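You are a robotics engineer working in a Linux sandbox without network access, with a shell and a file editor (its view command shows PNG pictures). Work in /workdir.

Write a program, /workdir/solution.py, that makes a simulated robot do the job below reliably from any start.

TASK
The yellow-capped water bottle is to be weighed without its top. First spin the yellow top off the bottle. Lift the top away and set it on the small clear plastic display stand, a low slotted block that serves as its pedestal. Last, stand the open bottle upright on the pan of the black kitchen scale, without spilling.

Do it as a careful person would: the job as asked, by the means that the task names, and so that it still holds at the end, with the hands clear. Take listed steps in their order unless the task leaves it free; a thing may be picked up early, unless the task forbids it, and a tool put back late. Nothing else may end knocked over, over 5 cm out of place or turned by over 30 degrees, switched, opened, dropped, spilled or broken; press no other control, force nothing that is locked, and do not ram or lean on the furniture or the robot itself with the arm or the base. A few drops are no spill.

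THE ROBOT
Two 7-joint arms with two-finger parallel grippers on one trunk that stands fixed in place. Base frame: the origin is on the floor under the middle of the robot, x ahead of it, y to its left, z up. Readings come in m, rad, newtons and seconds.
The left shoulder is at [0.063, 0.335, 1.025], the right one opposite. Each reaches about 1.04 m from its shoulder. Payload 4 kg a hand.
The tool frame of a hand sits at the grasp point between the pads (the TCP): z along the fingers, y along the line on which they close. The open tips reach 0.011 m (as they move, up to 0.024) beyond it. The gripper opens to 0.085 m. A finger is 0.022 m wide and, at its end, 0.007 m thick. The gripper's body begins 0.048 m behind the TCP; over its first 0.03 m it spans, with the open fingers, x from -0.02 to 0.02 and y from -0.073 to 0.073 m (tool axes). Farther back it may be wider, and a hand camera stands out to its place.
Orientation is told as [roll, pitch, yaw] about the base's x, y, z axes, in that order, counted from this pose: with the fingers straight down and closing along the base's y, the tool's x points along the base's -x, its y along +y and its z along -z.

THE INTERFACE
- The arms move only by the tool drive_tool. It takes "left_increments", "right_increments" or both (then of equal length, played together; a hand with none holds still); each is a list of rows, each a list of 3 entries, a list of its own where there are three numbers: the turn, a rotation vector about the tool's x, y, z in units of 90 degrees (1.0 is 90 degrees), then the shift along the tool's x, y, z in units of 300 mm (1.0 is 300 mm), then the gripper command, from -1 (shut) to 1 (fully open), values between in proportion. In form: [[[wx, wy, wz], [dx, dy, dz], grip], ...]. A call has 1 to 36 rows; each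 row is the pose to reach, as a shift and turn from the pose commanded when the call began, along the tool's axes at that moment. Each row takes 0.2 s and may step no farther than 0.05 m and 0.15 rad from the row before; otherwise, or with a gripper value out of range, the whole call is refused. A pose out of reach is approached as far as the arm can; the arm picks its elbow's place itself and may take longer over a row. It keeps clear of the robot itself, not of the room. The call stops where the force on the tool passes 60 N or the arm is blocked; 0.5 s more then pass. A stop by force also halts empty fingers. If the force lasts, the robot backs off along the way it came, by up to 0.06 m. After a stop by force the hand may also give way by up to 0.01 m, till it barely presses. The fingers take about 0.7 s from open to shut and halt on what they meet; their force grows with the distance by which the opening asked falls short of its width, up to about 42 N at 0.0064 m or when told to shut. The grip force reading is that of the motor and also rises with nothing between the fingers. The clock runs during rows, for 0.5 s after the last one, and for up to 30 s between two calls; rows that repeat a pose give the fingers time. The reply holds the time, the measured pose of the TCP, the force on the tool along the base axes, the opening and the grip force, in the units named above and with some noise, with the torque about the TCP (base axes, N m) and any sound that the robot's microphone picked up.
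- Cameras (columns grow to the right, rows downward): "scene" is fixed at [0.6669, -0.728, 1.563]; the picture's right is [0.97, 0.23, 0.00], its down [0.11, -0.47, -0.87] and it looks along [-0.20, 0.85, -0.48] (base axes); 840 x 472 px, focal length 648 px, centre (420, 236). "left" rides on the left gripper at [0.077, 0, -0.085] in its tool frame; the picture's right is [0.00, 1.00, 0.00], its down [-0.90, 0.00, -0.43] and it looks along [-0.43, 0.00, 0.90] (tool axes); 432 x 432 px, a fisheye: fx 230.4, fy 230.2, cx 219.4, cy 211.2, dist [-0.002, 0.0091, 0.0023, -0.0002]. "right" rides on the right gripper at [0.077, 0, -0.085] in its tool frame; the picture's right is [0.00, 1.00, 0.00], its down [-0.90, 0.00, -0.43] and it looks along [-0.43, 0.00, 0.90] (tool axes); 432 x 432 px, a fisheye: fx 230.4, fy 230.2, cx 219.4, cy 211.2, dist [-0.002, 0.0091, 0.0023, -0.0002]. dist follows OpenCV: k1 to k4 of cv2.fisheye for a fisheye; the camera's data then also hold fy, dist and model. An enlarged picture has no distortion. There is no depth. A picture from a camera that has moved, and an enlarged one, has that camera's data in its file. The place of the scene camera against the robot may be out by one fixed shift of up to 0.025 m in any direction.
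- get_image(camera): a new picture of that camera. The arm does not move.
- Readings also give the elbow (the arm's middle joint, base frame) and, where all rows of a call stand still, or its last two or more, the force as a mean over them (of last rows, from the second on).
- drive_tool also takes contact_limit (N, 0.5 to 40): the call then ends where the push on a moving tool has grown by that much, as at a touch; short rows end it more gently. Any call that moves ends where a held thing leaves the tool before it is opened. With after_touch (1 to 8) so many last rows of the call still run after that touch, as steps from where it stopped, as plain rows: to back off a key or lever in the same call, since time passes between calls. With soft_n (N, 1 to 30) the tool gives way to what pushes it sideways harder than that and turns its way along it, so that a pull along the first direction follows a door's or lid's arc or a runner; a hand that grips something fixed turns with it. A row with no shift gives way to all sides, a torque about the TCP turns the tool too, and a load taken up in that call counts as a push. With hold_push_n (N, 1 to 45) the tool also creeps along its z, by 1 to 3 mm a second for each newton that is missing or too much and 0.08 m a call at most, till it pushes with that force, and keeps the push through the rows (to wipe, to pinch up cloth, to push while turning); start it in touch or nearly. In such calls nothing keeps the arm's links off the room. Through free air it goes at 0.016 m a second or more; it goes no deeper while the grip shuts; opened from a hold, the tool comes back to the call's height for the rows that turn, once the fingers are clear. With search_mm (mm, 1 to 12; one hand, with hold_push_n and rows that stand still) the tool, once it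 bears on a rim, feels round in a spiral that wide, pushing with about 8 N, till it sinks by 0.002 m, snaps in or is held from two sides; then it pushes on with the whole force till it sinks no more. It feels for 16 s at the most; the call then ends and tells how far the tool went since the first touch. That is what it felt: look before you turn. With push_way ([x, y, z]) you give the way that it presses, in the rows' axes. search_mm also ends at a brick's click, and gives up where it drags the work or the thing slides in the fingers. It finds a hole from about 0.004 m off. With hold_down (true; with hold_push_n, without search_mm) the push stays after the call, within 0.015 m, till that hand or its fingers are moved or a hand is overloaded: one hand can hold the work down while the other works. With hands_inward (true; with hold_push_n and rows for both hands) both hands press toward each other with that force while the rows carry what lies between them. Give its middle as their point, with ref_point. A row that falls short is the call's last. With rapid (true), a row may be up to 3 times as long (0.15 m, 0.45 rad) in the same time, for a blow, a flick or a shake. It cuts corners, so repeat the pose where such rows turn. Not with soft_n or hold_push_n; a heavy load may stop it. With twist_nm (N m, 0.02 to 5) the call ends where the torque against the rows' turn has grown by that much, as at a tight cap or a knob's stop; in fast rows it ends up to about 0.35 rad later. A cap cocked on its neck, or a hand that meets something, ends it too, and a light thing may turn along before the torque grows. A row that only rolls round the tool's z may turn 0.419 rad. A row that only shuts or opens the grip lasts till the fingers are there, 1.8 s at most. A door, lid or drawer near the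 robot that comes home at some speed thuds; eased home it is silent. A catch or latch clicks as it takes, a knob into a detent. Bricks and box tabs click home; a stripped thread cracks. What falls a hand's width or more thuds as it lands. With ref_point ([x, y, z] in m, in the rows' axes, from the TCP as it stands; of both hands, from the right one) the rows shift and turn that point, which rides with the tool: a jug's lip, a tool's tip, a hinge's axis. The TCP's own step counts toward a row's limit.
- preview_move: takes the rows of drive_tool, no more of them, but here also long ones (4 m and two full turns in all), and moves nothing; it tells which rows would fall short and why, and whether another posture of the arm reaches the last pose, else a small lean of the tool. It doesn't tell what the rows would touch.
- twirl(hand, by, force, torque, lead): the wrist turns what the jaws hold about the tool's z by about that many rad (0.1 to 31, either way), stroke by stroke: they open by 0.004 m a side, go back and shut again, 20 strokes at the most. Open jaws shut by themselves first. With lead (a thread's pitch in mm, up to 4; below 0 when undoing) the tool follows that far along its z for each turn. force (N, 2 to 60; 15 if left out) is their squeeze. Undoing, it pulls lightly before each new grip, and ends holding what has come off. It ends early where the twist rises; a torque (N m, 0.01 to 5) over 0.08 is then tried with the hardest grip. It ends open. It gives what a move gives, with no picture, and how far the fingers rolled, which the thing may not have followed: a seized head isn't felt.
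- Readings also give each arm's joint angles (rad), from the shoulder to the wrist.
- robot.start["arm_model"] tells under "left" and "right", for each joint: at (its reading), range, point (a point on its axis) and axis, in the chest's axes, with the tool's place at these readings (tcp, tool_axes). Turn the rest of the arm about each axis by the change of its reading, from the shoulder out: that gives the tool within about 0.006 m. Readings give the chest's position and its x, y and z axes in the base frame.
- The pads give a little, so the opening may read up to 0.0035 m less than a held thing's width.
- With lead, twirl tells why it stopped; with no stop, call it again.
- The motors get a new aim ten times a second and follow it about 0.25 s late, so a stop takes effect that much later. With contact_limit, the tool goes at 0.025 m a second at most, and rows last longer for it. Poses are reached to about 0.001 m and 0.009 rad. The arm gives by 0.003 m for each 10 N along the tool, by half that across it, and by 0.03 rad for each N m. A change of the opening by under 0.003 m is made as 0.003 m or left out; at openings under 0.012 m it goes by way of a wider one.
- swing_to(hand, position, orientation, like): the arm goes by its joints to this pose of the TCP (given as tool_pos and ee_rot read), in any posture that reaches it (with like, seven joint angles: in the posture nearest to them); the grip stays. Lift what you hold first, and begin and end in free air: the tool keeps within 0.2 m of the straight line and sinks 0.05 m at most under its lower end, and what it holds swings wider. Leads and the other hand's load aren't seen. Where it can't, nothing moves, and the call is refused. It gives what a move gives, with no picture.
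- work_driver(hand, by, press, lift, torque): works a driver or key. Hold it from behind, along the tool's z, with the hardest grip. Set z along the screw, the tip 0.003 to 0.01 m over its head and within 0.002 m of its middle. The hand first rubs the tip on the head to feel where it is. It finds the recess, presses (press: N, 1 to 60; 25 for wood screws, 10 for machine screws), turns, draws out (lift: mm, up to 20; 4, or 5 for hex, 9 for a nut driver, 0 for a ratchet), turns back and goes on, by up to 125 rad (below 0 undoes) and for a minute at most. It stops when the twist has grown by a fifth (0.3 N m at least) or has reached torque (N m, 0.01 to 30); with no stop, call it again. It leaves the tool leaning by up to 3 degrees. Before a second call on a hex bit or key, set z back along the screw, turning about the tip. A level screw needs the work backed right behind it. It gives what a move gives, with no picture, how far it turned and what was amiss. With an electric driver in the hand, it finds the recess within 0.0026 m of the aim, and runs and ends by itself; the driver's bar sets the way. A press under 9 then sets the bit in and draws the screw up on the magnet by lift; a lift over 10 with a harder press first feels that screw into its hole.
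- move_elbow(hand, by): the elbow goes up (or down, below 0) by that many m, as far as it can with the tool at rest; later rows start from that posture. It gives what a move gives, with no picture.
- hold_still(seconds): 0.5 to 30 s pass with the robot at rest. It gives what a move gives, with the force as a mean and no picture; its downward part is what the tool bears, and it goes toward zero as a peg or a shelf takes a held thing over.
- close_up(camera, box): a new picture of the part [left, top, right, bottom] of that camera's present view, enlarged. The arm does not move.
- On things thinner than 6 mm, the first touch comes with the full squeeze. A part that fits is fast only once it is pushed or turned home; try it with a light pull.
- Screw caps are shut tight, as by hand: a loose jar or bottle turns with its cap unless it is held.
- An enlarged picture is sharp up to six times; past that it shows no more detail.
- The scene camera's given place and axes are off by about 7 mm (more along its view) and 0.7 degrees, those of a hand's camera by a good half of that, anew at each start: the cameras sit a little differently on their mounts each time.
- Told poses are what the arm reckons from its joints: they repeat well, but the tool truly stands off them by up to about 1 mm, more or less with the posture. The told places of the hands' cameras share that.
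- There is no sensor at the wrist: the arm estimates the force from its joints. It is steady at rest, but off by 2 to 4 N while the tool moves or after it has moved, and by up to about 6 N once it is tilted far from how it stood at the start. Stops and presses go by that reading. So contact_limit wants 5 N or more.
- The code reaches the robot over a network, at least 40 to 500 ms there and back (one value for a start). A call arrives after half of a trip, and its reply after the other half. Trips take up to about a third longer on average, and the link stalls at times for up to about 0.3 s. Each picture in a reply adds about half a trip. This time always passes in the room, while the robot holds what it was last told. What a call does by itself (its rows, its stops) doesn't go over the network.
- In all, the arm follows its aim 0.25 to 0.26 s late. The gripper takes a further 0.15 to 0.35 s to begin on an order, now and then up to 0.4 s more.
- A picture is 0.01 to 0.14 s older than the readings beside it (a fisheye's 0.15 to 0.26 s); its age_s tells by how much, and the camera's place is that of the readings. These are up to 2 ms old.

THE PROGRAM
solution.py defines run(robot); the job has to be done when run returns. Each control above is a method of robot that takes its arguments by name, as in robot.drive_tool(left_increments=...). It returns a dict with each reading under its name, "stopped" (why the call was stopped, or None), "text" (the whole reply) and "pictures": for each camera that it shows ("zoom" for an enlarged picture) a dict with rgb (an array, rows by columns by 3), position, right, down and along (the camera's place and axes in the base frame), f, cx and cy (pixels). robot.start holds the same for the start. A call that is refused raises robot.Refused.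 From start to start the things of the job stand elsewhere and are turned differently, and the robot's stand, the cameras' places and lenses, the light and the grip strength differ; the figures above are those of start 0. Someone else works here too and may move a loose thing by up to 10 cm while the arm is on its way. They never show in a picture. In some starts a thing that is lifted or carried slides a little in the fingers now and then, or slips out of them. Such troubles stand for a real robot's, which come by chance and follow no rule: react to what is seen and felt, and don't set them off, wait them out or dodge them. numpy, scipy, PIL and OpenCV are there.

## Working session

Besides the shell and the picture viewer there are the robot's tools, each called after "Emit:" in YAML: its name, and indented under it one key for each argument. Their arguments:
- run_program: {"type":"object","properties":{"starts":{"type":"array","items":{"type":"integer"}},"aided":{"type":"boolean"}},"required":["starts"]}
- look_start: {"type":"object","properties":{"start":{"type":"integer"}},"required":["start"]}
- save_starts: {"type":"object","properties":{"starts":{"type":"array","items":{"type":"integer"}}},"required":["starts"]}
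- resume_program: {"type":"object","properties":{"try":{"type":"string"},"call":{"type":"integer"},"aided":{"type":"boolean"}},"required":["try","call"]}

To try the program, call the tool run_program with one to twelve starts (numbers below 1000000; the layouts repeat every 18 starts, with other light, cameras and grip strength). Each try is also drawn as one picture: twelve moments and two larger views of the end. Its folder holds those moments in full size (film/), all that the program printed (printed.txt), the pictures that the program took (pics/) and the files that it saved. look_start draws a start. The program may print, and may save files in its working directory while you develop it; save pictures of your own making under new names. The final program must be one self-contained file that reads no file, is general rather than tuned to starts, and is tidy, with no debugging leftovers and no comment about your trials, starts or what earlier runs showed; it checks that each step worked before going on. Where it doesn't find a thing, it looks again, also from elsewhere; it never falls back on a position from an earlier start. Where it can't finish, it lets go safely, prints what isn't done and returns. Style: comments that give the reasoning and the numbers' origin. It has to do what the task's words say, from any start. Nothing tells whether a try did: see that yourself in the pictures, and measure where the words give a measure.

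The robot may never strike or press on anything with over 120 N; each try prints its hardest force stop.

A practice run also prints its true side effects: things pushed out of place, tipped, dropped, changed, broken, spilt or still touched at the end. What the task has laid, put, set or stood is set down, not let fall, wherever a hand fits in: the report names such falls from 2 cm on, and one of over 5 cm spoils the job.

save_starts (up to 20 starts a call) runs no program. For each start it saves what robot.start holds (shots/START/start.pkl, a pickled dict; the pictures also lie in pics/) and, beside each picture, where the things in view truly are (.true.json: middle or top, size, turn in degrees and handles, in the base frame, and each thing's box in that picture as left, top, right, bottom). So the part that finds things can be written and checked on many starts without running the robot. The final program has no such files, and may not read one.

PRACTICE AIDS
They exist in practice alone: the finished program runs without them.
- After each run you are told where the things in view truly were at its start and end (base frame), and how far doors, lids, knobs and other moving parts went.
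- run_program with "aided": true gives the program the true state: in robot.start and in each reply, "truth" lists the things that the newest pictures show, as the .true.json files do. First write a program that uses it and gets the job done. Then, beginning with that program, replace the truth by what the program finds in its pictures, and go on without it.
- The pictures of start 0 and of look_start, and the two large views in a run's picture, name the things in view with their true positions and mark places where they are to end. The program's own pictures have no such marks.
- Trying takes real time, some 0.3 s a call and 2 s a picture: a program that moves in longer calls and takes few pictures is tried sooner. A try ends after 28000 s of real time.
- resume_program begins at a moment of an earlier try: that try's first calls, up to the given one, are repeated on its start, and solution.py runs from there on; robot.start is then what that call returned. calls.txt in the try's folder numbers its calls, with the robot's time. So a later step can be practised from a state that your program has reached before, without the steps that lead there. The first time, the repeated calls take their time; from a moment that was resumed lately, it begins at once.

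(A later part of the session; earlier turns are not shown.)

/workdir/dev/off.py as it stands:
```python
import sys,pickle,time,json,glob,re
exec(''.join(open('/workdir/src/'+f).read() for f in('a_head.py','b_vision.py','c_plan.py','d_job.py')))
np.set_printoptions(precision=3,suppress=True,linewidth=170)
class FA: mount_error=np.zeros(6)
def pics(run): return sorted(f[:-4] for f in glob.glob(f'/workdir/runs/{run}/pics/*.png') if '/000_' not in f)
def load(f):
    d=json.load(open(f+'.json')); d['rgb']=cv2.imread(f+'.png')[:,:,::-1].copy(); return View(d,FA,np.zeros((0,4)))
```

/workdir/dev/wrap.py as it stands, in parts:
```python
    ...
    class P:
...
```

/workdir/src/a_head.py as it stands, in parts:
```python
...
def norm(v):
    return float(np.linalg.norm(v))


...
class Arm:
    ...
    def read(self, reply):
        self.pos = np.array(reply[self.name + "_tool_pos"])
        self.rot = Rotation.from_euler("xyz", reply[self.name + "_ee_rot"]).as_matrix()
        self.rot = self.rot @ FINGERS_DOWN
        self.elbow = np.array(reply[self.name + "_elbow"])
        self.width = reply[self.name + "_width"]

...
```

Emit:
run_program:
  starts: [1,2,4,6,7,8,9,10,11,12]
  aided: true

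```text
start 1: the program ran to its end; ended at 233 s after 101 calls; force stops 0; side effects: none; picture: runs/007_start1/film.png
truly, at the start (base frame, m): water bottle middle [0.711, -0.136, 1.016], turned 6.0 degrees; lid middle [0.711, -0.136, 1.12], turned 6.0 degrees; slotted display stand middle [0.441, 0.057, 0.917], turned 178.0 degrees; kitchen scale pan top [0.759, 0.13, 0.928], turned -90.0 degrees; ink pad middle [0.558, -0.28, 0.918], turned -90.0 degrees; index card middle [0.52, 0.32, 0.911], turned 180.0 degrees; kitchen scale tare button middle [0.655, 0.075, 0.929], slid to -0.0 (shut 0.0, open 0.002)
truly, at the end (base frame, m): water bottle middle [0.754, 0.13, 1.034], turned 33.0 degrees; lid middle [0.442, 0.056, 0.93], turned -123.0 degrees; slotted display stand middle [0.441, 0.057, 0.917], turned 178.0 degrees; kitchen scale pan top [0.759, 0.13, 0.928], turned -90.0 degrees; kitchen scale tare button middle [0.655, 0.075, 0.929], slid to -0.0 (shut 0.0, open 0.002); kitchen scale middle [0.741, 0.13, 0.919], turned -90.0 degrees; index card middle [0.52, 0.32, 0.911], turned 180.0 degrees; pen pot middle [0.878, -0.09, 0.959], turned -90.0 degrees; microfibre cloth middle [0.529, -0.602, 0.913], its own corners [[0.4, -0.461, 0.913], [0.387, -0.721, 0.913], [0.65, -0.737, 0.913], [0.663, -0.477, 0.913]], 100% lying open; ink pad middle [0.558, -0.28, 0.918], turned -90.0 degrees
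truly, parts that move: kitchen scale tare button slides from 0 (shut) to 2 (open) mm: -0 at the start, -0 to -0 on the way, -0 at the end; socket switch turns from -7 (shut) to 7 (open) degrees: -7 at the start, -7 to -7 on the way, -7 at the end; second socket switch turns from -7 (shut) to 7 (open) degrees: 7 at the start, 7 to 7 on the way, 7 at the end

start 2: the program ran to its end; ended at 207 s after 96 calls; force stops 0; side effects: none; picture: runs/007_start2/film.png
truly, at the start (base frame, m): water bottle middle [0.425, -0.283, 1.016], turned -144.0 degrees; lid middle [0.425, -0.283, 1.12], turned -144.0 degrees; slotted display stand middle [0.436, -0.017, 0.917], turned -133.0 degrees; kitchen scale pan top [0.803, 0.13, 0.928], turned -90.0 degrees; ink pad middle [0.558, -0.28, 0.918], turned -90.0 degrees; index card middle [0.52, 0.32, 0.911], turned 180.0 degrees; kitchen scale tare button middle [0.699, 0.075, 0.929], slid to -0.0 (shut 0.0, open 0.002)
truly, at the end (base frame, m): water bottle middle [0.804, 0.13, 1.034], turned -91.0 degrees; lid middle [0.437, -0.017, 0.93], turned 148.0 degrees; slotted display stand middle [0.436, -0.017, 0.917], turned -133.0 degrees; kitchen scale pan top [0.803, 0.13, 0.928], turned -90.0 degrees; kitchen scale tare button middle [0.699, 0.075, 0.929], slid to -0.0 (shut 0.0, open 0.002); kitchen scale middle [0.785, 0.13, 0.919], turned -90.0 degrees; index card middle [0.52, 0.32, 0.911], turned 180.0 degrees; pen pot middle [0.878, -0.09, 0.959], turned -90.0 degrees; microfibre cloth middle [0.529, -0.602, 0.913], its own corners [[0.4, -0.461, 0.913], [0.387, -0.721, 0.913], [0.65, -0.737, 0.913], [0.663, -0.477, 0.913]], 100% lying open; ink pad middle [0.558, -0.28, 0.918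], turned -90.0 degrees
truly, parts that move: kitchen scale tare button slides from 0 (shut) to 2 (open) mm: -0 at the start, -0 to -0 on the way, -0 at the end; socket switch turns from -7 (shut) to 7 (open) degrees: -7 at the start, -7 to -7 on the way, -7 at the end; second socket switch turns from -7 (shut) to 7 (open) degrees: 7 at the start, 7 to 7 on the way, 7 at the end

start 4: the program ran to its end; ended at 205 s after 95 calls; force stops 0; side effects: none; picture: runs/007_start4/film.png
truly, at the start (base frame, m): water bottle middle [0.501, -0.101, 1.016], turned 59.0 degrees; lid middle [0.501, -0.101, 1.12], turned 59.0 degrees; slotted display stand middle [0.411, 0.083, 0.917], turned 47.0 degrees; kitchen scale pan top [0.672, 0.13, 0.928], turned -90.0 degrees; kitchen scale tare button middle [0.568, 0.075, 0.929], slid to -0.0 (shut 0.0, open 0.002); ink pad middle [0.558, -0.28, 0.918], turned -90.0 degrees; index card middle [0.52, 0.32, 0.911], turned 180.0 degrees; kitchen scale middle [0.654, 0.13, 0.919], turned -90.0 degrees
truly, at the end (base frame, m): water bottle middle [0.669, 0.13, 1.034], turned 102.0 degrees; lid middle [0.406, 0.075, 0.93], turned -4.0 degrees; slotted display stand middle [0.411, 0.083, 0.917], turned 47.0 degrees; kitchen scale pan top [0.672, 0.13, 0.928], turned -90.0 degrees; kitchen scale tare button middle [0.568, 0.075, 0.929], slid to -0.0 (shut 0.0, open 0.002); kitchen scale middle [0.654, 0.13, 0.919], turned -90.0 degrees; index card middle [0.52, 0.32, 0.911], turned 180.0 degrees; microfibre cloth middle [0.529, -0.602, 0.913], its own corners [[0.4, -0.461, 0.913], [0.387, -0.721, 0.913], [0.65, -0.737, 0.913], [0.663, -0.477, 0.913]], 100% lying open; ink pad middle [0.558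, -0.28, 0.918], turned -90.0 degrees
truly, parts that move: kitchen scale tare button slides from 0 (shut) to 2 (open) mm: -0 at the start, -0 to -0 on the way, -0 at the end; socket switch turns from -7 (shut) to 7 (open) degrees: -7 at the start, -7 to -7 on the way, -7 at the end; second socket switch turns from -7 (shut) to 7 (open) degrees: 7 at the start, 7 to 7 on the way, 7 at the end

start 6: the program ran to its end; ended at 208 s after 95 calls; force stops 0; side effects: none; picture: runs/007_start6/film.png
truly, at the start (base frame, m): water bottle middle [0.668, -0.148, 1.016], turned 16.0 degrees; lid middle [0.668, -0.148, 1.12], turned 16.0 degrees; slotted display stand middle [0.695, 0.254, 0.917], turned -171.0 degrees; kitchen scale pan top [0.898, 0.13, 0.928], turned -90.0 degrees; microfibre cloth middle [0.529, -0.602, 0.913], its own corners [[0.4, -0.461, 0.913], [0.387, -0.721, 0.913], [0.65, -0.737, 0.913], [0.663, -0.477, 0.913]], 100% lying open; index card middle [0.52, 0.32, 0.911], turned 180.0 degrees
truly, at the end (base frame, m): water bottle middle [0.891, 0.126, 1.034], turned 56.0 degrees; lid middle [0.694, 0.253, 0.93], turned 33.0 degrees; slotted display stand middle [0.695, 0.254, 0.917], turned -171.0 degrees; kitchen scale pan top [0.898, 0.13, 0.928], turned -90.0 degrees; kitchen scale tare button middle [0.794, 0.075, 0.929], slid to -0.0 (shut 0.0, open 0.002); kitchen scale middle [0.88, 0.13, 0.919], turned -90.0 degrees; pen pot middle [0.878, -0.09, 0.959], turned -90.0 degrees; socket switch middle [0.983, -0.216, 1.147], turned to -7.0 degrees (shut -7.0, open 7.0); second socket switch middle [0.983, -0.245, 1.147], turned to 7.0 degrees (shut -7.0, open 7.0); index card middle [0.52, 0.32, 0.911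], turned 180.0 degrees; rubber stamp middle [0.902, -0.26, 0.949], turned 180.0 degrees
truly, parts that move: kitchen scale tare button slides from 0 (shut) to 2 (open) mm: -0 at the start, -0 to -0 on the way, -0 at the end; socket switch turns from -7 (shut) to 7 (open) degrees: -7 at the start, -7 to -7 on the way, -7 at the end; second socket switch turns from -7 (shut) to 7 (open) degrees: 7 at the start, 7 to 7 on the way, 7 at the end

start 7: the program ran to its end; ended at 235 s after 105 calls; force stops 0; side effects: none; picture: runs/007_start7/film.png
truly, at the start (base frame, m): water bottle middle [0.707, -0.131, 1.016], turned 53.0 degrees; lid middle [0.707, -0.131, 1.12], turned 53.0 degrees; slotted display stand middle [0.518, -0.045, 0.917], turned 140.0 degrees; kitchen scale pan top [0.896, 0.216, 0.928], turned -90.0 degrees; microfibre cloth middle [0.579, -0.602, 0.913], its own corners [[0.45, -0.461, 0.913], [0.437, -0.721, 0.913], [0.7, -0.737, 0.913], [0.713, -0.477, 0.913]], 100% lying open; index card middle [0.57, 0.32, 0.911], turned 180.0 degrees
truly, at the end (base frame, m): water bottle middle [0.883, 0.215, 1.034], turned 98.0 degrees; lid middle [0.516, -0.044, 0.93], turned -112.0 degrees; slotted display stand middle [0.518, -0.045, 0.917], turned 140.0 degrees; kitchen scale pan top [0.896, 0.216, 0.928], turned -90.0 degrees; kitchen scale tare button middle [0.792, 0.161, 0.929], slid to -0.0 (shut 0.0, open 0.002); kitchen scale middle [0.878, 0.216, 0.919], turned -90.0 degrees; index card middle [0.57, 0.32, 0.911], turned 180.0 degrees; pen pot middle [0.928, -0.09, 0.959], turned -90.0 degrees; microfibre cloth middle [0.579, -0.602, 0.913], its own corners [[0.45, -0.461, 0.913], [0.437, -0.721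, 0.913], [0.7, -0.737, 0.913], [0.713, -0.477, 0.913]], 100% lying open; top left service counter drawer middle [0.675, 0.121, 0.778], slid to 0.0 (shut 0.0, open 0.475); ink pad middle [0.608, -0.28, 0.918], turned -90.0 degrees
truly, parts that move: kitchen scale tare button slides from 0 (shut) to 2 (open) mm: -0 at the start, -0 to -0 on the way, -0 at the end; socket switch turns from -7 (shut) to 7 (open) degrees: -7 at the start, -7 to -7 on the way, -7 at the end; second socket switch turns from -7 (shut) to 7 (open) degrees: 7 at the start, 7 to 7 on the way, 7 at the end; top left service counter drawer slides from 0 (shut) to 475 (open) mm: 0 at the start, 0 to 0 on the way, 0 at the end

start 8: the program ran to its end; ended at 204 s after 97 calls; force stops 0; side effects: none; picture: runs/007_start8/film.png
truly, at the start (base frame, m): water bottle middle [0.76, -0.072, 1.016], turned 47.0 degrees; lid middle [0.76, -0.072, 1.12], turned 47.0 degrees; slotted display stand middle [0.637, 0.034, 0.917], turned -2.0 degrees; kitchen scale pan top [0.852, 0.13, 0.928], turned -90.0 degrees; ink pad middle [0.608, -0.28, 0.918], turned -90.0 degrees; index card middle [0.57, 0.32, 0.911], turned 180.0 degrees
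truly, at the end (base frame, m): water bottle middle [0.851, 0.129, 1.034], turned 62.0 degrees; lid middle [0.636, 0.034, 0.93], turned -80.0 degrees; slotted display stand middle [0.637, 0.034, 0.917], turned -2.0 degrees; kitchen scale pan top [0.852, 0.13, 0.928], turned -90.0 degrees; kitchen scale tare button middle [0.748, 0.075, 0.929], slid to -0.0 (shut 0.0, open 0.002); kitchen scale middle [0.834, 0.13, 0.919], turned -90.0 degrees; index card middle [0.57, 0.32, 0.911], turned 180.0 degrees; pen pot middle [0.928, -0.09, 0.959], turned -90.0 degrees; microfibre cloth middle [0.579, -0.602, 0.913], its own corners [[0.45, -0.461, 0.913], [0.437, -0.721, 0.913], [0.7, -0.737, 0.913], [0.713, -0.477, 0.913]], 100% lying open; ink pad middle [0.608, -0.28, 0.918], turned -90.0 degrees
truly, parts that move: kitchen scale tare button slides from 0 (shut) to 2 (open) mm: -0 at the start, -0 to -0 on the way, -0 at the end; socket switch turns from -7 (shut) to 7 (open) degrees: -7 at the start, -7 to -7 on the way, -7 at the end; second socket switch turns from -7 (shut) to 7 (open) degrees: 7 at the start, 7 to 7 on the way, 7 at the end

start 9: the program ran to its end; ended at 209 s after 97 calls; force stops 0; side effects: none; picture: runs/007_start9/film.png
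truly, at the start (base frame, m): water bottle middle [0.709, -0.183, 1.016], turned 134.0 degrees; lid middle [0.709, -0.183, 1.12], turned 134.0 degrees; slotted display stand middle [0.527, 0.015, 0.917], turned 3.0 degrees; kitchen scale pan top [0.72, 0.13, 0.928], turned -90.0 degrees; kitchen scale tare button middle [0.616, 0.075, 0.929], slid to -0.0 (shut 0.0, open 0.002); ink pad middle [0.558, -0.28, 0.918], turned -90.0 degrees; index card middle [0.52, 0.32, 0.911], turned 180.0 degrees
truly, at the end (base frame, m): water bottle middle [0.721, 0.126, 1.034], turned 169.0 degrees; lid middle [0.527, 0.015, 0.93], turned 11.0 degrees; slotted display stand middle [0.527, 0.015, 0.917], turned 3.0 degrees; kitchen scale pan top [0.72, 0.13, 0.928], turned -90.0 degrees; kitchen scale tare button middle [0.616, 0.075, 0.929], slid to -0.0 (shut 0.0, open 0.002); kitchen scale middle [0.702, 0.13, 0.919], turned -90.0 degrees; index card middle [0.52, 0.32, 0.911], turned 180.0 degrees; microfibre cloth middle [0.529, -0.602, 0.913], its own corners [[0.4, -0.461, 0.913], [0.387, -0.721, 0.913], [0.65, -0.737, 0.913], [0.663, -0.477, 0.913]], 100% lying open; ink pad middle [0.558, -0.28, 0.918], turned -90.0 degrees; pen pot middle [0.878, -0.09, 0.959], turned -90.0 degrees
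truly, parts that move: kitchen scale tare button slides from 0 (shut) to 2 (open) mm: -0 at the start, -0 to -0 on the way, -0 at the end; socket switch turns from -7 (shut) to 7 (open) degrees: -7 at the start, -7 to -7 on the way, -7 at the end; second socket switch turns from -7 (shut) to 7 (open) degrees: 7 at the start, 7 to 7 on the way, 7 at the end

start 10: the program ran to its end; ended at 201 s after 99 calls; force stops 0; side effects: none; picture: runs/007_start10/film.png
truly, at the start (base frame, m): water bottle middle [0.711, -0.17, 1.016], turned -81.0 degrees; lid middle [0.711, -0.17, 1.12], turned -81.0 degrees; slotted display stand middle [0.422, -0.094, 0.917], turned 28.0 degrees; kitchen scale pan top [0.784, 0.13, 0.928], turned -90.0 degrees; ink pad middle [0.558, -0.28, 0.918], turned -90.0 degrees; index card middle [0.52, 0.32, 0.911], turned 180.0 degrees; kitchen scale tare button middle [0.68, 0.075, 0.929], slid to -0.0 (shut 0.0, open 0.002)
truly, at the end (base frame, m): water bottle middle [0.783, 0.134, 1.034], turned -60.0 degrees; lid middle [0.423, -0.094, 0.93], turned 128.0 degrees; slotted display stand middle [0.422, -0.094, 0.917], turned 28.0 degrees; kitchen scale pan top [0.784, 0.13, 0.928], turned -90.0 degrees; kitchen scale tare button middle [0.68, 0.075, 0.929], slid to -0.0 (shut 0.0, open 0.002); kitchen scale middle [0.766, 0.13, 0.919], turned -90.0 degrees; index card middle [0.52, 0.32, 0.911], turned 180.0 degrees; pen pot middle [0.878, -0.09, 0.959], turned -90.0 degrees; top left service counter drawer middle [0.625, 0.121, 0.778], slid to 0.0 (shut 0.0, open 0.475); microfibre cloth middle [0.529, -0.602, 0.913], its own corners [[0.4, -0.461, 0.913], [0.387, -0.721, 0.913], [0.65, -0.737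, 0.913], [0.663, -0.477, 0.913]], 100% lying open; ink pad middle [0.558, -0.28, 0.918], turned -90.0 degrees
truly, parts that move: kitchen scale tare button slides from 0 (shut) to 2 (open) mm: -0 at the start, -0 to -0 on the way, -0 at the end; socket switch turns from -7 (shut) to 7 (open) degrees: -7 at the start, -7 to -7 on the way, -7 at the end; second socket switch turns from -7 (shut) to 7 (open) degrees: 7 at the start, 7 to 7 on the way, 7 at the end; top left service counter drawer slides from 0 (shut) to 475 (open) mm: 0 at the start, 0 to 0 on the way, 0 at the end; second left service counter drawer slides from 0 (shut) to 475 (open) mm: 0 at the start, 0 to 0 on the way, 0 at the end

start 11: the program ran to its end; ended at 215 s after 101 calls; force stops 0; side effects: none; picture: runs/007_start11/film.png
truly, at the start (base frame, m): water bottle middle [0.456, -0.096, 1.016], turned 120.0 degrees; lid middle [0.456, -0.096, 1.12], turned 120.0 degrees; slotted display stand middle [0.453, 0.064, 0.917], turned -69.0 degrees; kitchen scale pan top [0.846, -0.024, 0.928], turned -90.0 degrees; index card middle [0.52, 0.22, 0.911], turned 180.0 degrees; ink pad middle [0.558, -0.38, 0.918], turned -90.0 degrees
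truly, at the end (base frame, m): water bottle middle [0.848, -0.024, 1.034], turned -172.0 degrees; lid middle [0.453, 0.064, 0.93], turned 160.0 degrees; slotted display stand middle [0.453, 0.064, 0.917], turned -69.0 degrees; kitchen scale pan top [0.846, -0.024, 0.928], turned -90.0 degrees; kitchen scale tare button middle [0.742, -0.079, 0.929], slid to -0.0 (shut 0.0, open 0.002); kitchen scale middle [0.828, -0.024, 0.919], turned -90.0 degrees; pen pot middle [0.878, -0.19, 0.959], turned -90.0 degrees; ink pad middle [0.558, -0.38, 0.918], turned -90.0 degrees; socket switch middle [0.983, -0.316, 1.147], turned to -7.0 degrees (shut -7.0, open 7.0); index card middle [0.52, 0.22, 0.911], turned 180.0 degrees; second socket switch middle [0.983, -0.345, 1.147], turned to 7.0 degrees (shut -7.0, open 7.0); microfibre cloth middle [0.529, -0.702, 0.913], its own corners [[0.4, -0.561, 0.913], [0.387, -0.821, 0.913], [0.65, -0.837, 0.913], [0.663, -0.577, 0.913]], 100% lying open
truly, parts that move: kitchen scale tare button slides from 0 (shut) to 2 (open) mm: -0 at the start, -0 to -0 on the way, -0 at the end; socket switch turns from -7 (shut) to 7 (open) degrees: -7 at the start, -7 to -7 on the way, -7 at the end; second socket switch turns from -7 (shut) to 7 (open) degrees: 7 at the start, 7 to 7 on the way, 7 at the end

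start 12: the program ran to its end; ended at 178 s after 89 calls; force stops 0; side effects: none; picture: runs/007_start12/film.png
truly, at the start (base frame, m): water bottle middle [0.503, -0.131, 1.016], turned 126.0 degrees; lid middle [0.503, -0.131, 1.12], turned 126.0 degrees; slotted display stand middle [0.656, -0.053, 0.917], turned -2.0 degrees; kitchen scale pan top [0.735, 0.13, 0.928], turned -90.0 degrees; ink pad middle [0.558, -0.28, 0.918], turned -90.0 degrees; index card middle [0.52, 0.32, 0.911], turned 180.0 degrees; kitchen scale tare button middle [0.631, 0.075, 0.929], slid to -0.0 (shut 0.0, open 0.002)
truly, at the end (base frame, m): water bottle middle [0.732, 0.129, 1.034], turned 176.0 degrees; lid middle [0.656, -0.054, 0.93], turned -3.0 degrees; slotted display stand middle [0.656, -0.053, 0.917], turned -2.0 degrees; kitchen scale pan top [0.735, 0.13, 0.928], turned -90.0 degrees; kitchen scale tare button middle [0.631, 0.075, 0.929], slid to -0.0 (shut 0.0, open 0.002); kitchen scale middle [0.717, 0.13, 0.919], turned -90.0 degrees; index card middle [0.52, 0.32, 0.911], turned 180.0 degrees; microfibre cloth middle [0.529, -0.602, 0.913], its own corners [[0.4, -0.461, 0.913], [0.387, -0.721, 0.913], [0.65, -0.737, 0.913], [0.663, -0.477, 0.913]], 100% lying open; pen pot middle [0.878, -0.09, 0.959], turned -90.0 degrees; ink pad middle [0.558, -0.28, 0.918], turned -90.0 degrees
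truly, parts that move: kitchen scale tare button slides from 0 (shut) to 2 (open) mm: -0 at the start, -0 to -0 on the way, -0 at the end; socket switch turns from -7 (shut) to 7 (open) degrees: -7 at the start, -7 to -7 on the way, -7 at the end; second socket switch turns from -7 (shut) to 7 (open) degrees: 7 at the start, 7 to 7 on the way, 7 at the end
```

```bash
cd /workdir; cat > dev/sum.py <<'E'
import sys,re,glob,numpy as np
for pat in sys.argv[1:]:
  for d in sorted(glob.glob('/workdir/runs/'+pat),key=lambda x:int(x.split('start')[-1])):
    L=open(d+'/log.txt').read().split('\n'); o=[]; T={}; tcp={}; w={}; rel={}
    for l in L:
        m=re.match(r'\s+#(\d+) \d+s \w+ ([lr]) \[(.*?)\] w([\d.]+)',l); n=re.search(r'#(\d+)',l); n=n[1] if n else ''
        if m: tcp[m[2]]=np.array(m[3].split(),float); w[m[2]]=float(m[4])
        for k,a,b,c,t in re.findall(r'\b([BCSP]) (-?[\d.]+) (-?[\d.]+) (-?[\d.]+)(?: t(\d+))?',l):
            p=np.array([a,b,c],float)
            if k=='B' and t and int(t)>1: o.append(f'#{n}:Btilt{t}')
            if k in 'SP' and k in T and np.linalg.norm(p-T[k])>.003: o.append(f'#{n}:{k}MOVED{np.round((p-T[k])*1000)}')
            if k in 'BC' and m:
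                h=[h for h in tcp if np.linalg.norm(tcp[h]-p)<.05 and (.05<w[h]<.07 if k=='B' else .025<w[h]<.037)]
                if h:
                    r=np.array([np.linalg.norm((p-tcp[h[0]])[:2]),(p-tcp[h[0]])[2]]) if k=='B' else np.array([np.linalg.norm(p-tcp[h[0]])])
                    if k in rel and np.abs(r-rel[k]).max()>.0025: o.append(f'#{n}:{k}SLID{np.round((r-rel[k])*1000)}')
                    if k not in rel or np.abs(r-rel[k]).max()>.0025: rel[k]=r
                else:
                    if k in rel: del rel[k]
                    elif k=='B' and np.linalg.norm(p-T[k])>.004: o.append(f'#{n}:BMOVED{np.round((p-T[k])*1000)}')
            T[k]=p
        if l.startswith('!') or 'Error' in l: o.append(l)
        elif 'heard' in l or 'reach' in l or ('STOP' in l and 'changed by as much' not in l and 'come off its' not in l): o.append(f'#{n}:'+re.sub(r'.*q7 \S+','',l)[:120])
        elif re.match(r'> (take_|carry|seek|fetch|unscrew|weigh|set_cap|give|pick|search|re)',l): o.append(l.split()[1])
        elif re.match(r'< (approach False|touch_down False|sight_stand inf|scale_has_moved True|cap_sits False)',l): o.append(' '.join(l.split()[1:3]))
        elif l.startswith('< share_out'): o.append(l.split()[-1])
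        elif l.startswith('real'): o.append(l.split(',')[0])
    print(d.split('/')[-1],*o)
E
python3 dev/sum.py '007_*'; grep -n -A22 "> set_cap" runs/007_start4/log.txt | cut -c1-170 | tail -5;  sed -n '/> set_cap/,/> weigh/p' runs/007_start4/log.txt | tail -22 | cut -c1-150
```

```text
007_start1 left take_bottle carry unscrew set_cap rest_capper carry rest_capper weigh carry real 558 s
007_start2 left take_bottle unscrew set_cap rest_capper carry rest_capper weigh carry real 489 s
007_start4 left take_bottle carry unscrew set_cap rest_capper #52:CSLID[-4.] carry #63:CSLID[6.] rest_capper weigh carry #83:BSLID[ 1. -3.] real 486 s
007_start6 right take_bottle carry unscrew set_cap rest_capper weigh carry real 461 s
007_start7 left take_bottle carry unscrew set_cap rest_capper weigh carry real 513 s
007_start8 left take_bottle carry unscrew set_cap rest_capper weigh carry real 460 s
007_start9 left take_bottle carry unscrew set_cap rest_capper weigh carry #73:Btilt2 #73:BSLID[-1. -7.] #75:Btilt2 #77:Btilt2 #79:Btilt2 #81:Btilt2 #83:Btilt2 #84:Btilt2 #85:Btilt2 #87:Btilt2 #89:Btilt2 #91:Btilt2 real 472 s
007_start10 left take_bottle carry unscrew set_cap rest_capper weigh carry real 476 s
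007_start11 left take_bottle carry unscrew set_cap rest_capper weigh carry #81:BSLID[-2. -3.] #83:Btilt2 #83:BSLID[-1. -3.] #85:Btilt2 #87:Btilt2 #89:Btilt2 #91:Btilt2 #93:Btilt2 #95:Btilt2 real 503 s
007_start12 left take_bottle carry unscrew set_cap #55:CSLID[-5.] rest_capper weigh carry real 439 s
93-< sight_mark [.5852 -.0811 1.1266] 
94-   #60 154s drive l [.6456 -.0637 1.0246] w0.0596 Fz-3.5 q3 0.0 q7 -0.6  B .645 -.063 1.029
95-   #61 pic22 l B .645 -.064 1.030
96-< sight_mark [.6454 -.0694 1.1260] 
97-> touch_down l 1.0127
   #63 162s swing r [.2938 -.0591 1.2405] w0.0311 Fz1.3 q3 -0.0 q7 0.0  C .289 -.065 1.224 t11
   #64 164s drive r [.3641 .0243 1.1901] w0.0311 Fz0.5 q3 -0.0 q7 0.0  B .645 -.063 1.017 | C .359 .019 1.173 t10
   #65 pic23 r B .645 -.064 1.017
< sight_stand 0.0045 stand ([.4115 .0818 .9245] 0.8166)
   #66 167s drive r [.3573 .0256 .9891] w0.0311 Fz0.5 q3 -0.0 q7 -0.1  C .352 .020 .972 t11
   #67 pic24 r 
< sight_stand 0.0009 stand ([.4117 .0809 .9245] 0.8189)
   #68 pic25 r 
< sight_cap [.0000 .0003 .0121] 
   #69 170s drive r [.4118 .0814 .9634] w0.0311 Fz0.3 q3 -0.0 q7 -0.0  C .407 .076 .947 t10
> touch_down r 0.9490
   #70 172s drive r [.4121 .0815 .9503] w0.0311 Fz2.4 q3 -0.0 q7 -0.0 STOP stopped in row 6 (right hand): the force on the tool changed by as much as 
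< touch_down True 
   #71 173s drive r [.4122 .0815 .9502] w0.0551 Fz1.5 q3 -0.0 q7 -0.0  C .406 .075 .930
   #72 174s drive r [.4106 .0808 .9636] w0.0551 Fz-0.5 q3 -0.0 q7 -0.0  
   #73 177s drive r [.3597 .0245 .9889] w0.0551 Fz1.0 q3 -0.0 q7 -0.1  
   #74 pic26 r 
> rest_capper
   #75 179s drive r [.3600 .0235 1.1912] w0.0551 Fz0.2 q3 -0.0 q7 0.0  
   #76 180s drive r [.2923 -.0575 1.2395] w0.0551 Fz0.6 q3 -0.1 q7 0.0  
   #77 186s swing r [.4504 -.4598 1.2799] w0.0551 Fz1.1 q3 0.0 q7 1.6  
> weigh
```

```bash
cd /workdir; c(){ sed 's/STOP stopped in row.*commanded pose now l[a-z]*/TOUCH/; s/ q3 [-0-9.]* q7 [-0-9.]*//' | cut -c1-150; }; grep -E -A14 "#4[5-6] " runs/007_start4/log.txt | head -22 | c; echo; grep -E -A9 "#71 " runs/007_start9/log.txt | c;  tail -14 runs/007_start9/log.txt | c; echo; grep -E -A12 "#79 " runs/007_start11/log.txt | c; echo; sed -n '/twirl/,/> weigh/p' runs/007_start12/log.txt | c
```

```text
   #45 96s drive r [.4595 -.1860 1.1373] w0.0551 Fz0.2  
   #46 124s twirl r [.4604 -.1867 1.1467] w0.0311 Fz0.4 STOP it has come off its thread and is still held B .460 -.186 1.018 | C .460 -.187 1.130
   #47 126s drive r [.4602 -.1865 1.1771] w0.0311 Fz0.3  C .460 -.186 1.161
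   #48 132s drive r [.4607 -.1863 1.1766] w0.0311 Fz0.1  C .461 -.186 1.160
   #49 pic17 r 
< sight_cap [.0000 .0013 .0213] 
> set_cap
> make_way (([.3637 .0244 1.1905] R) ([.3604 .0274 .9852] R) ([.4132 .0834 .9452] R))
> rest_capper
   #50 134s drive r [.4604 -.1865 1.1913] w0.0311 Fz0.5  C .461 -.186 1.175 t1
   #51 135s drive r [.3990 -.2086 1.2395] w0.0311 Fz0.2  C .399 -.208 1.223 t1
   #52 141s swing r [.4500 -.4601 1.2795] w0.0311 Fz0.9  C .458 -.454 1.272 t52
> bring_bottle [.6450 -.0700 .9105] 0.7500
   #53 pic18 l 
< sight_mark [.4639 -.1909 1.1141] 
> carry [.6450 -.0700 .9105] 0.7500

   #71 pic26 r 
< scale_has_moved False  pan [.7172 .1267 .9275] z 0.9101 foot [.4349 -.2160 .9101]
> bring_bottle [.7172 .1267 .9275] 0.1500
   #72 pic27 l 
< sight_mark [.4361 -.2187 1.1132] 
> carry [.7172 .1267 .9275] 0.1500
   #73 176s drive l [.4300 -.1669 1.0285] w0.0581 Fz-6.6  B .431 -.167 1.023 t2
   #74 pic28 l 
< sight_mark [.4288 -.1684 1.1180] 
   #75 179s drive l [.4864 -.1298 1.0358] w0.0581 Fz-7.1  B .487 -.130 1.031 t2
< sight_mark [.7182 .1259 1.1433] 
> touch_down l 1.0419
   #91 201s drive l [.7179 .1280 1.0403] w0.0581 Fz-3.3 TOUCH B .718 .128 1.035 t2
< touch_down True 
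> scale_has_moved
   #92 pic37 l 
   #93 pic38 r 
< scale_has_moved False  pan [.7172 .1267 .9275] z 0.9101 foot [.7182 .1259 .9281]
> let_go
   #94 204s drive l [.7178 .1280 1.0404] w0.0853 Fz-2.1  B .721 .126 1.034
   #95 206s drive l [.6548 .1589 1.0397] w0.0853 Fz-2.3  
   #96 208s drive l [.6239 .1728 1.1684] w0.0853 Fz-2.7  
   #97 pic39 l 
real 472 s, 97 calls

   #79 188s drive l [.5079 -.2411 1.0299] w0.0597 Fz-5.2  B .510 -.244 1.028
   #80 pic31 l 
< sight_mark [.5088 -.2447 1.1245] 
   #81 190s drive l [.5890 -.2328 1.0317] w0.0587 Fz-5.0  B .591 -.235 1.029
   #82 pic32 l 
< sight_mark [.5897 -.2360 1.1261] 
   #83 193s drive l [.6285 -.1965 1.0319] w0.0580 Fz-5.6  B .630 -.198 1.026 t2
   #84 pic33 l 
< sight_mark [.6268 -.1969 1.1228] 
   #85 196s drive l [.6819 -.1644 1.0352] w0.0580 Fz-4.7  B .684 -.166 1.030 t2
   #86 pic34 l 
< sight_mark [.6799 -.1652 1.1256] 
   #87 199s drive l [.7521 -.1604 1.0440] w0.0580 Fz-6.2  B .754 -.161 1.039 t2

   #46 119s twirl r [.4342 -.1850 1.1481] w0.0312 Fz-1.2 STOP it has come off its thread and is still held C .434 -.184 1.131
   #47 121s drive r [.4340 -.1851 1.1781] w0.0312 Fz-0.7  C .434 -.184 1.161
   #48 127s drive r [.4335 -.1851 1.1779] w0.0312 Fz-0.5  C .435 -.184 1.161
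   #49 pic17 r 
< sight_cap [.0000 .0008 .0189] 
> set_cap
> make_way (([.4968 -.1302 1.1905] R) ([.5803 -.0516 .9857] R) ([.6573 -.0547 .9457] R))
   #50 128s drive r [.4980 -.1305 1.1902] w0.0312 Fz-0.6  C .499 -.129 1.173
   #51 pic18 r 
< sight_stand 0.0039 stand ([.6560 -.0561 .9245] -0.0414)
   #52 131s drive r [.5786 -.0534 .9889] w0.0312 Fz2.1  C .579 -.052 .972
   #53 pic19 r 
< sight_stand 0.0006 stand ([.6554 -.0560 .9245] -0.0452)
   #54 pic20 r 
< sight_cap [.0000 .0009 .0213] 
   #55 134s drive r [.6547 -.0548 .9638] w0.0312 Fz-1.9  C .655 -.054 .952
> touch_down r 0.9490
   #56 136s drive r [.6552 -.0551 .9423] w0.0312 Fz-1.0 TOUCH C .656 -.054 .931
< touch_down True 
   #57 137s drive r [.6552 -.0551 .9422] w0.0547 Fz-1.6  C .656 -.054 .930
   #58 139s drive r [.6555 -.0553 .9636] w0.0547 Fz-0.3  
   #59 141s drive r [.5789 -.0515 .9897] w0.0547 Fz-1.1  
   #60 pic21 r 
> rest_capper
   #61 143s drive r [.4829 -.1040 1.1909] w0.0547 Fz-0.6  
   #62 144s drive r [.3781 -.1623 1.2404] w0.0547 Fz-0.2  
   #63 150s swing r [.4499 -.4598 1.2803] w0.0547 Fz-0.7  
> weigh
```

```bash
cd /workdir; cat > dev/t13.py <<'E'
exec(open('dev/off.py').read())
def pic_of(run,tag):
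    out=[];last=None
    for l in open(f'runs/{run}/log.txt'):
        m=re.search(r'pic(\d+) ',l)
        if m: last=int(m[1])
        if l.startswith(tag): out.append(last)
    return out
a=[];b=[]
for s in (4,12,1,8):
    run=f'007_start{s}'; P=pics(run); ks=pic_of(run,'< sight_cap')
    for k in ks[:2]: a.append(cv2.resize(load(P[k-1]).rgb[200:310,165:275,::-1],None,fx=2,fy=2,interpolation=cv2.INTER_CUBIC))
    b.append(cv2.resize(load(P[ks[-1]]).rgb[10:230,110:330,::-1],None,fx=2,fy=2,interpolation=cv2.INTER_CUBIC))
cv2.imwrite('dev/v.png',np.vstack([np.hstack(a),np.hstack(b)]))
E
python3 dev/t13.py
```

```text
(no output)
```

View /workdir/dev/v.png

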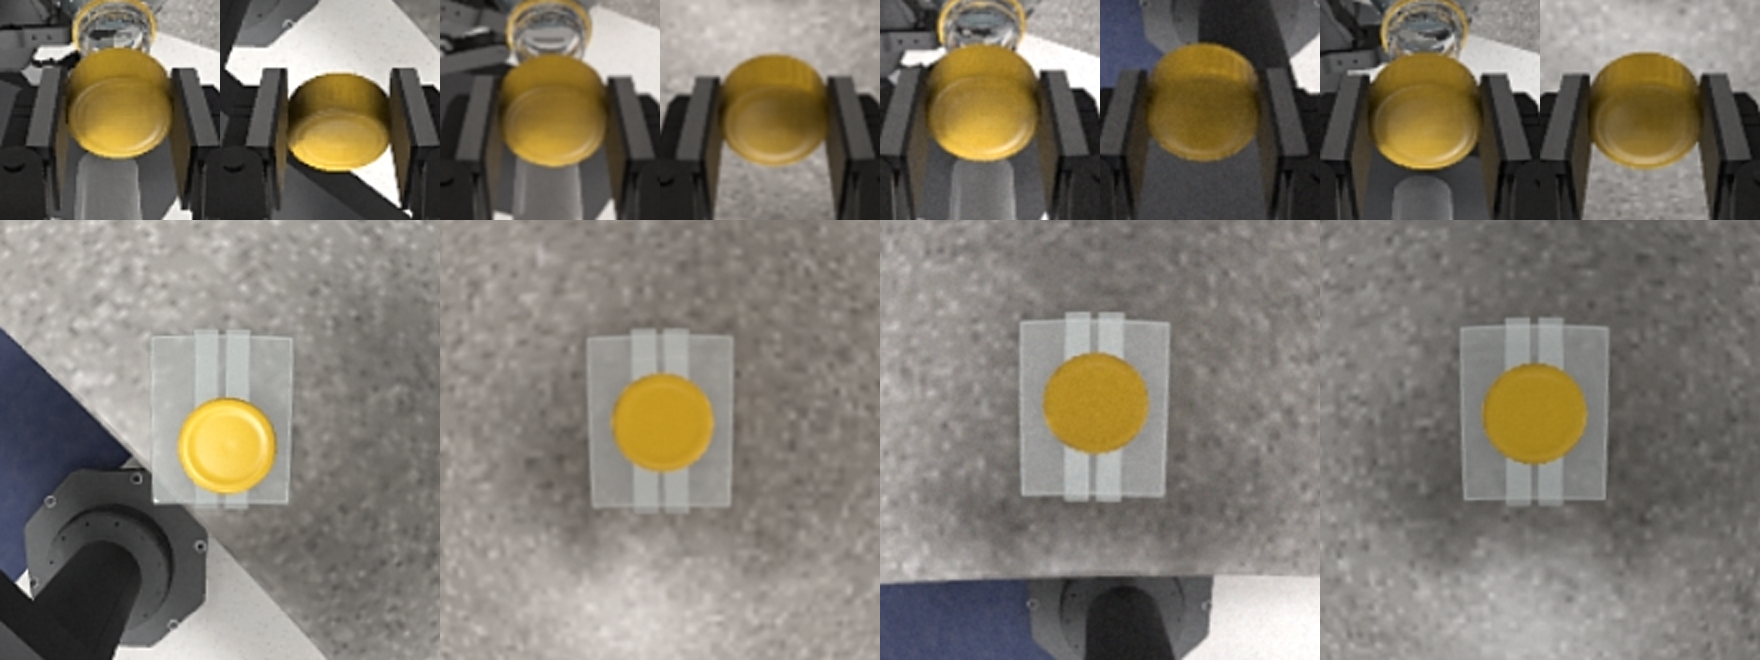

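```bash
cd /workdir; cat > dev/t14.py <<'E'
import re,glob,numpy as np,sys
np.set_printoptions(precision=1,suppress=True)
for d in sorted(sum((glob.glob('runs/'+p) for p in sys.argv[1:]),[])):
    t=open(d+'/log.txt').read()
    S=np.array(re.findall(r' S (\S+) (\S+) ',t)[-1],float); C=np.array(re.findall(r' C (\S+) (\S+) ',t)[-1],float); o=[]
    for x,y,z,a in re.findall(r'stand \(\[(\S+) (\S+) (\S+)\] (\S+)\)',t)[:4]:
        a=float(a); M=np.array([[np.cos(a),np.sin(a)],[-np.sin(a),np.cos(a)]]); o.append((np.array([x,y],float)-S)*1000)
    print(d[5:],*o,'cap along/across',M@(C-S)*1000,'z',re.search(r' z (\S+)',t)[1],re.findall(r' z (\S+)',t)[-1])
E
python3 dev/t14.py '006_*' '007_*'
```

```text
006_start0 [-0.7  1.6] [ 0.2 -0.7] [-0.7 -0.3] cap along/across [-0.1 -1.4] z 0.9137 0.9137
006_start3 [-1.1 -0.6] [0.4 0.2] [0.4 0.2] [0.9 0. ] cap along/across [77.8 -0.3] z 0.9119 0.9119
006_start5 [1.2 0.3] [ 2.6 -0.4] [ 0.1 -1.5] cap along/across [-2.2  0.3] z 0.9156 0.9156
007_start1 [0.8 0.7] [ 0.1 -1.3] [-0.8 -0.6] cap along/across [ 1. -1.] z 0.9110 0.9103
007_start10 [ 0.8 -0.6] [1.2 0. ] [ 1.3 -1.1] cap along/across [ 0.9 -0.5] z 0.9087 0.9105
007_start11 [-0.2  0.2] [-0.1 -0.7] [0.2 0.2] cap along/across [0. 0.] z 0.9122 0.9100
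007_start12 [ 1.3 -1.7] [ 0.  -3.1] [-0.6 -3. ] cap along/across [ 0. -1.] z 0.9072 0.9105
007_start2 [-1.4  0.2] [1.1 0. ] [ 1.1 -0.5] cap along/across [ 0.7 -0.7] z 0.9176 0.9104
007_start4 [2.2 0.4] [ 0.5 -1.2] [ 0.7 -2.1] cap along/across [-9.3 -1.8] z 0.9067 0.9105
007_start6 [1.3 0.6] [-0.5 -0.8] [-0.9 -1.4] cap along/across [-1.1 -0.8] z 0.9082 0.9108
007_start7 [ 2.  -0.5] [-0.6 -2.2] [-2.3 -0.2] cap along/across [2.2 0.5] z 0.9012 0.9102
007_start8 [-1.5 -0.9] [4.  1.4] [-0.4 -0.7] cap along/across [-1. -0.] z 0.9179 0.9108
007_start9 [-0.4 -0.1] [-1.4 -1.8] [-1.4 -1.3] cap along/across [0. 0.] z 0.9095 0.9101
```

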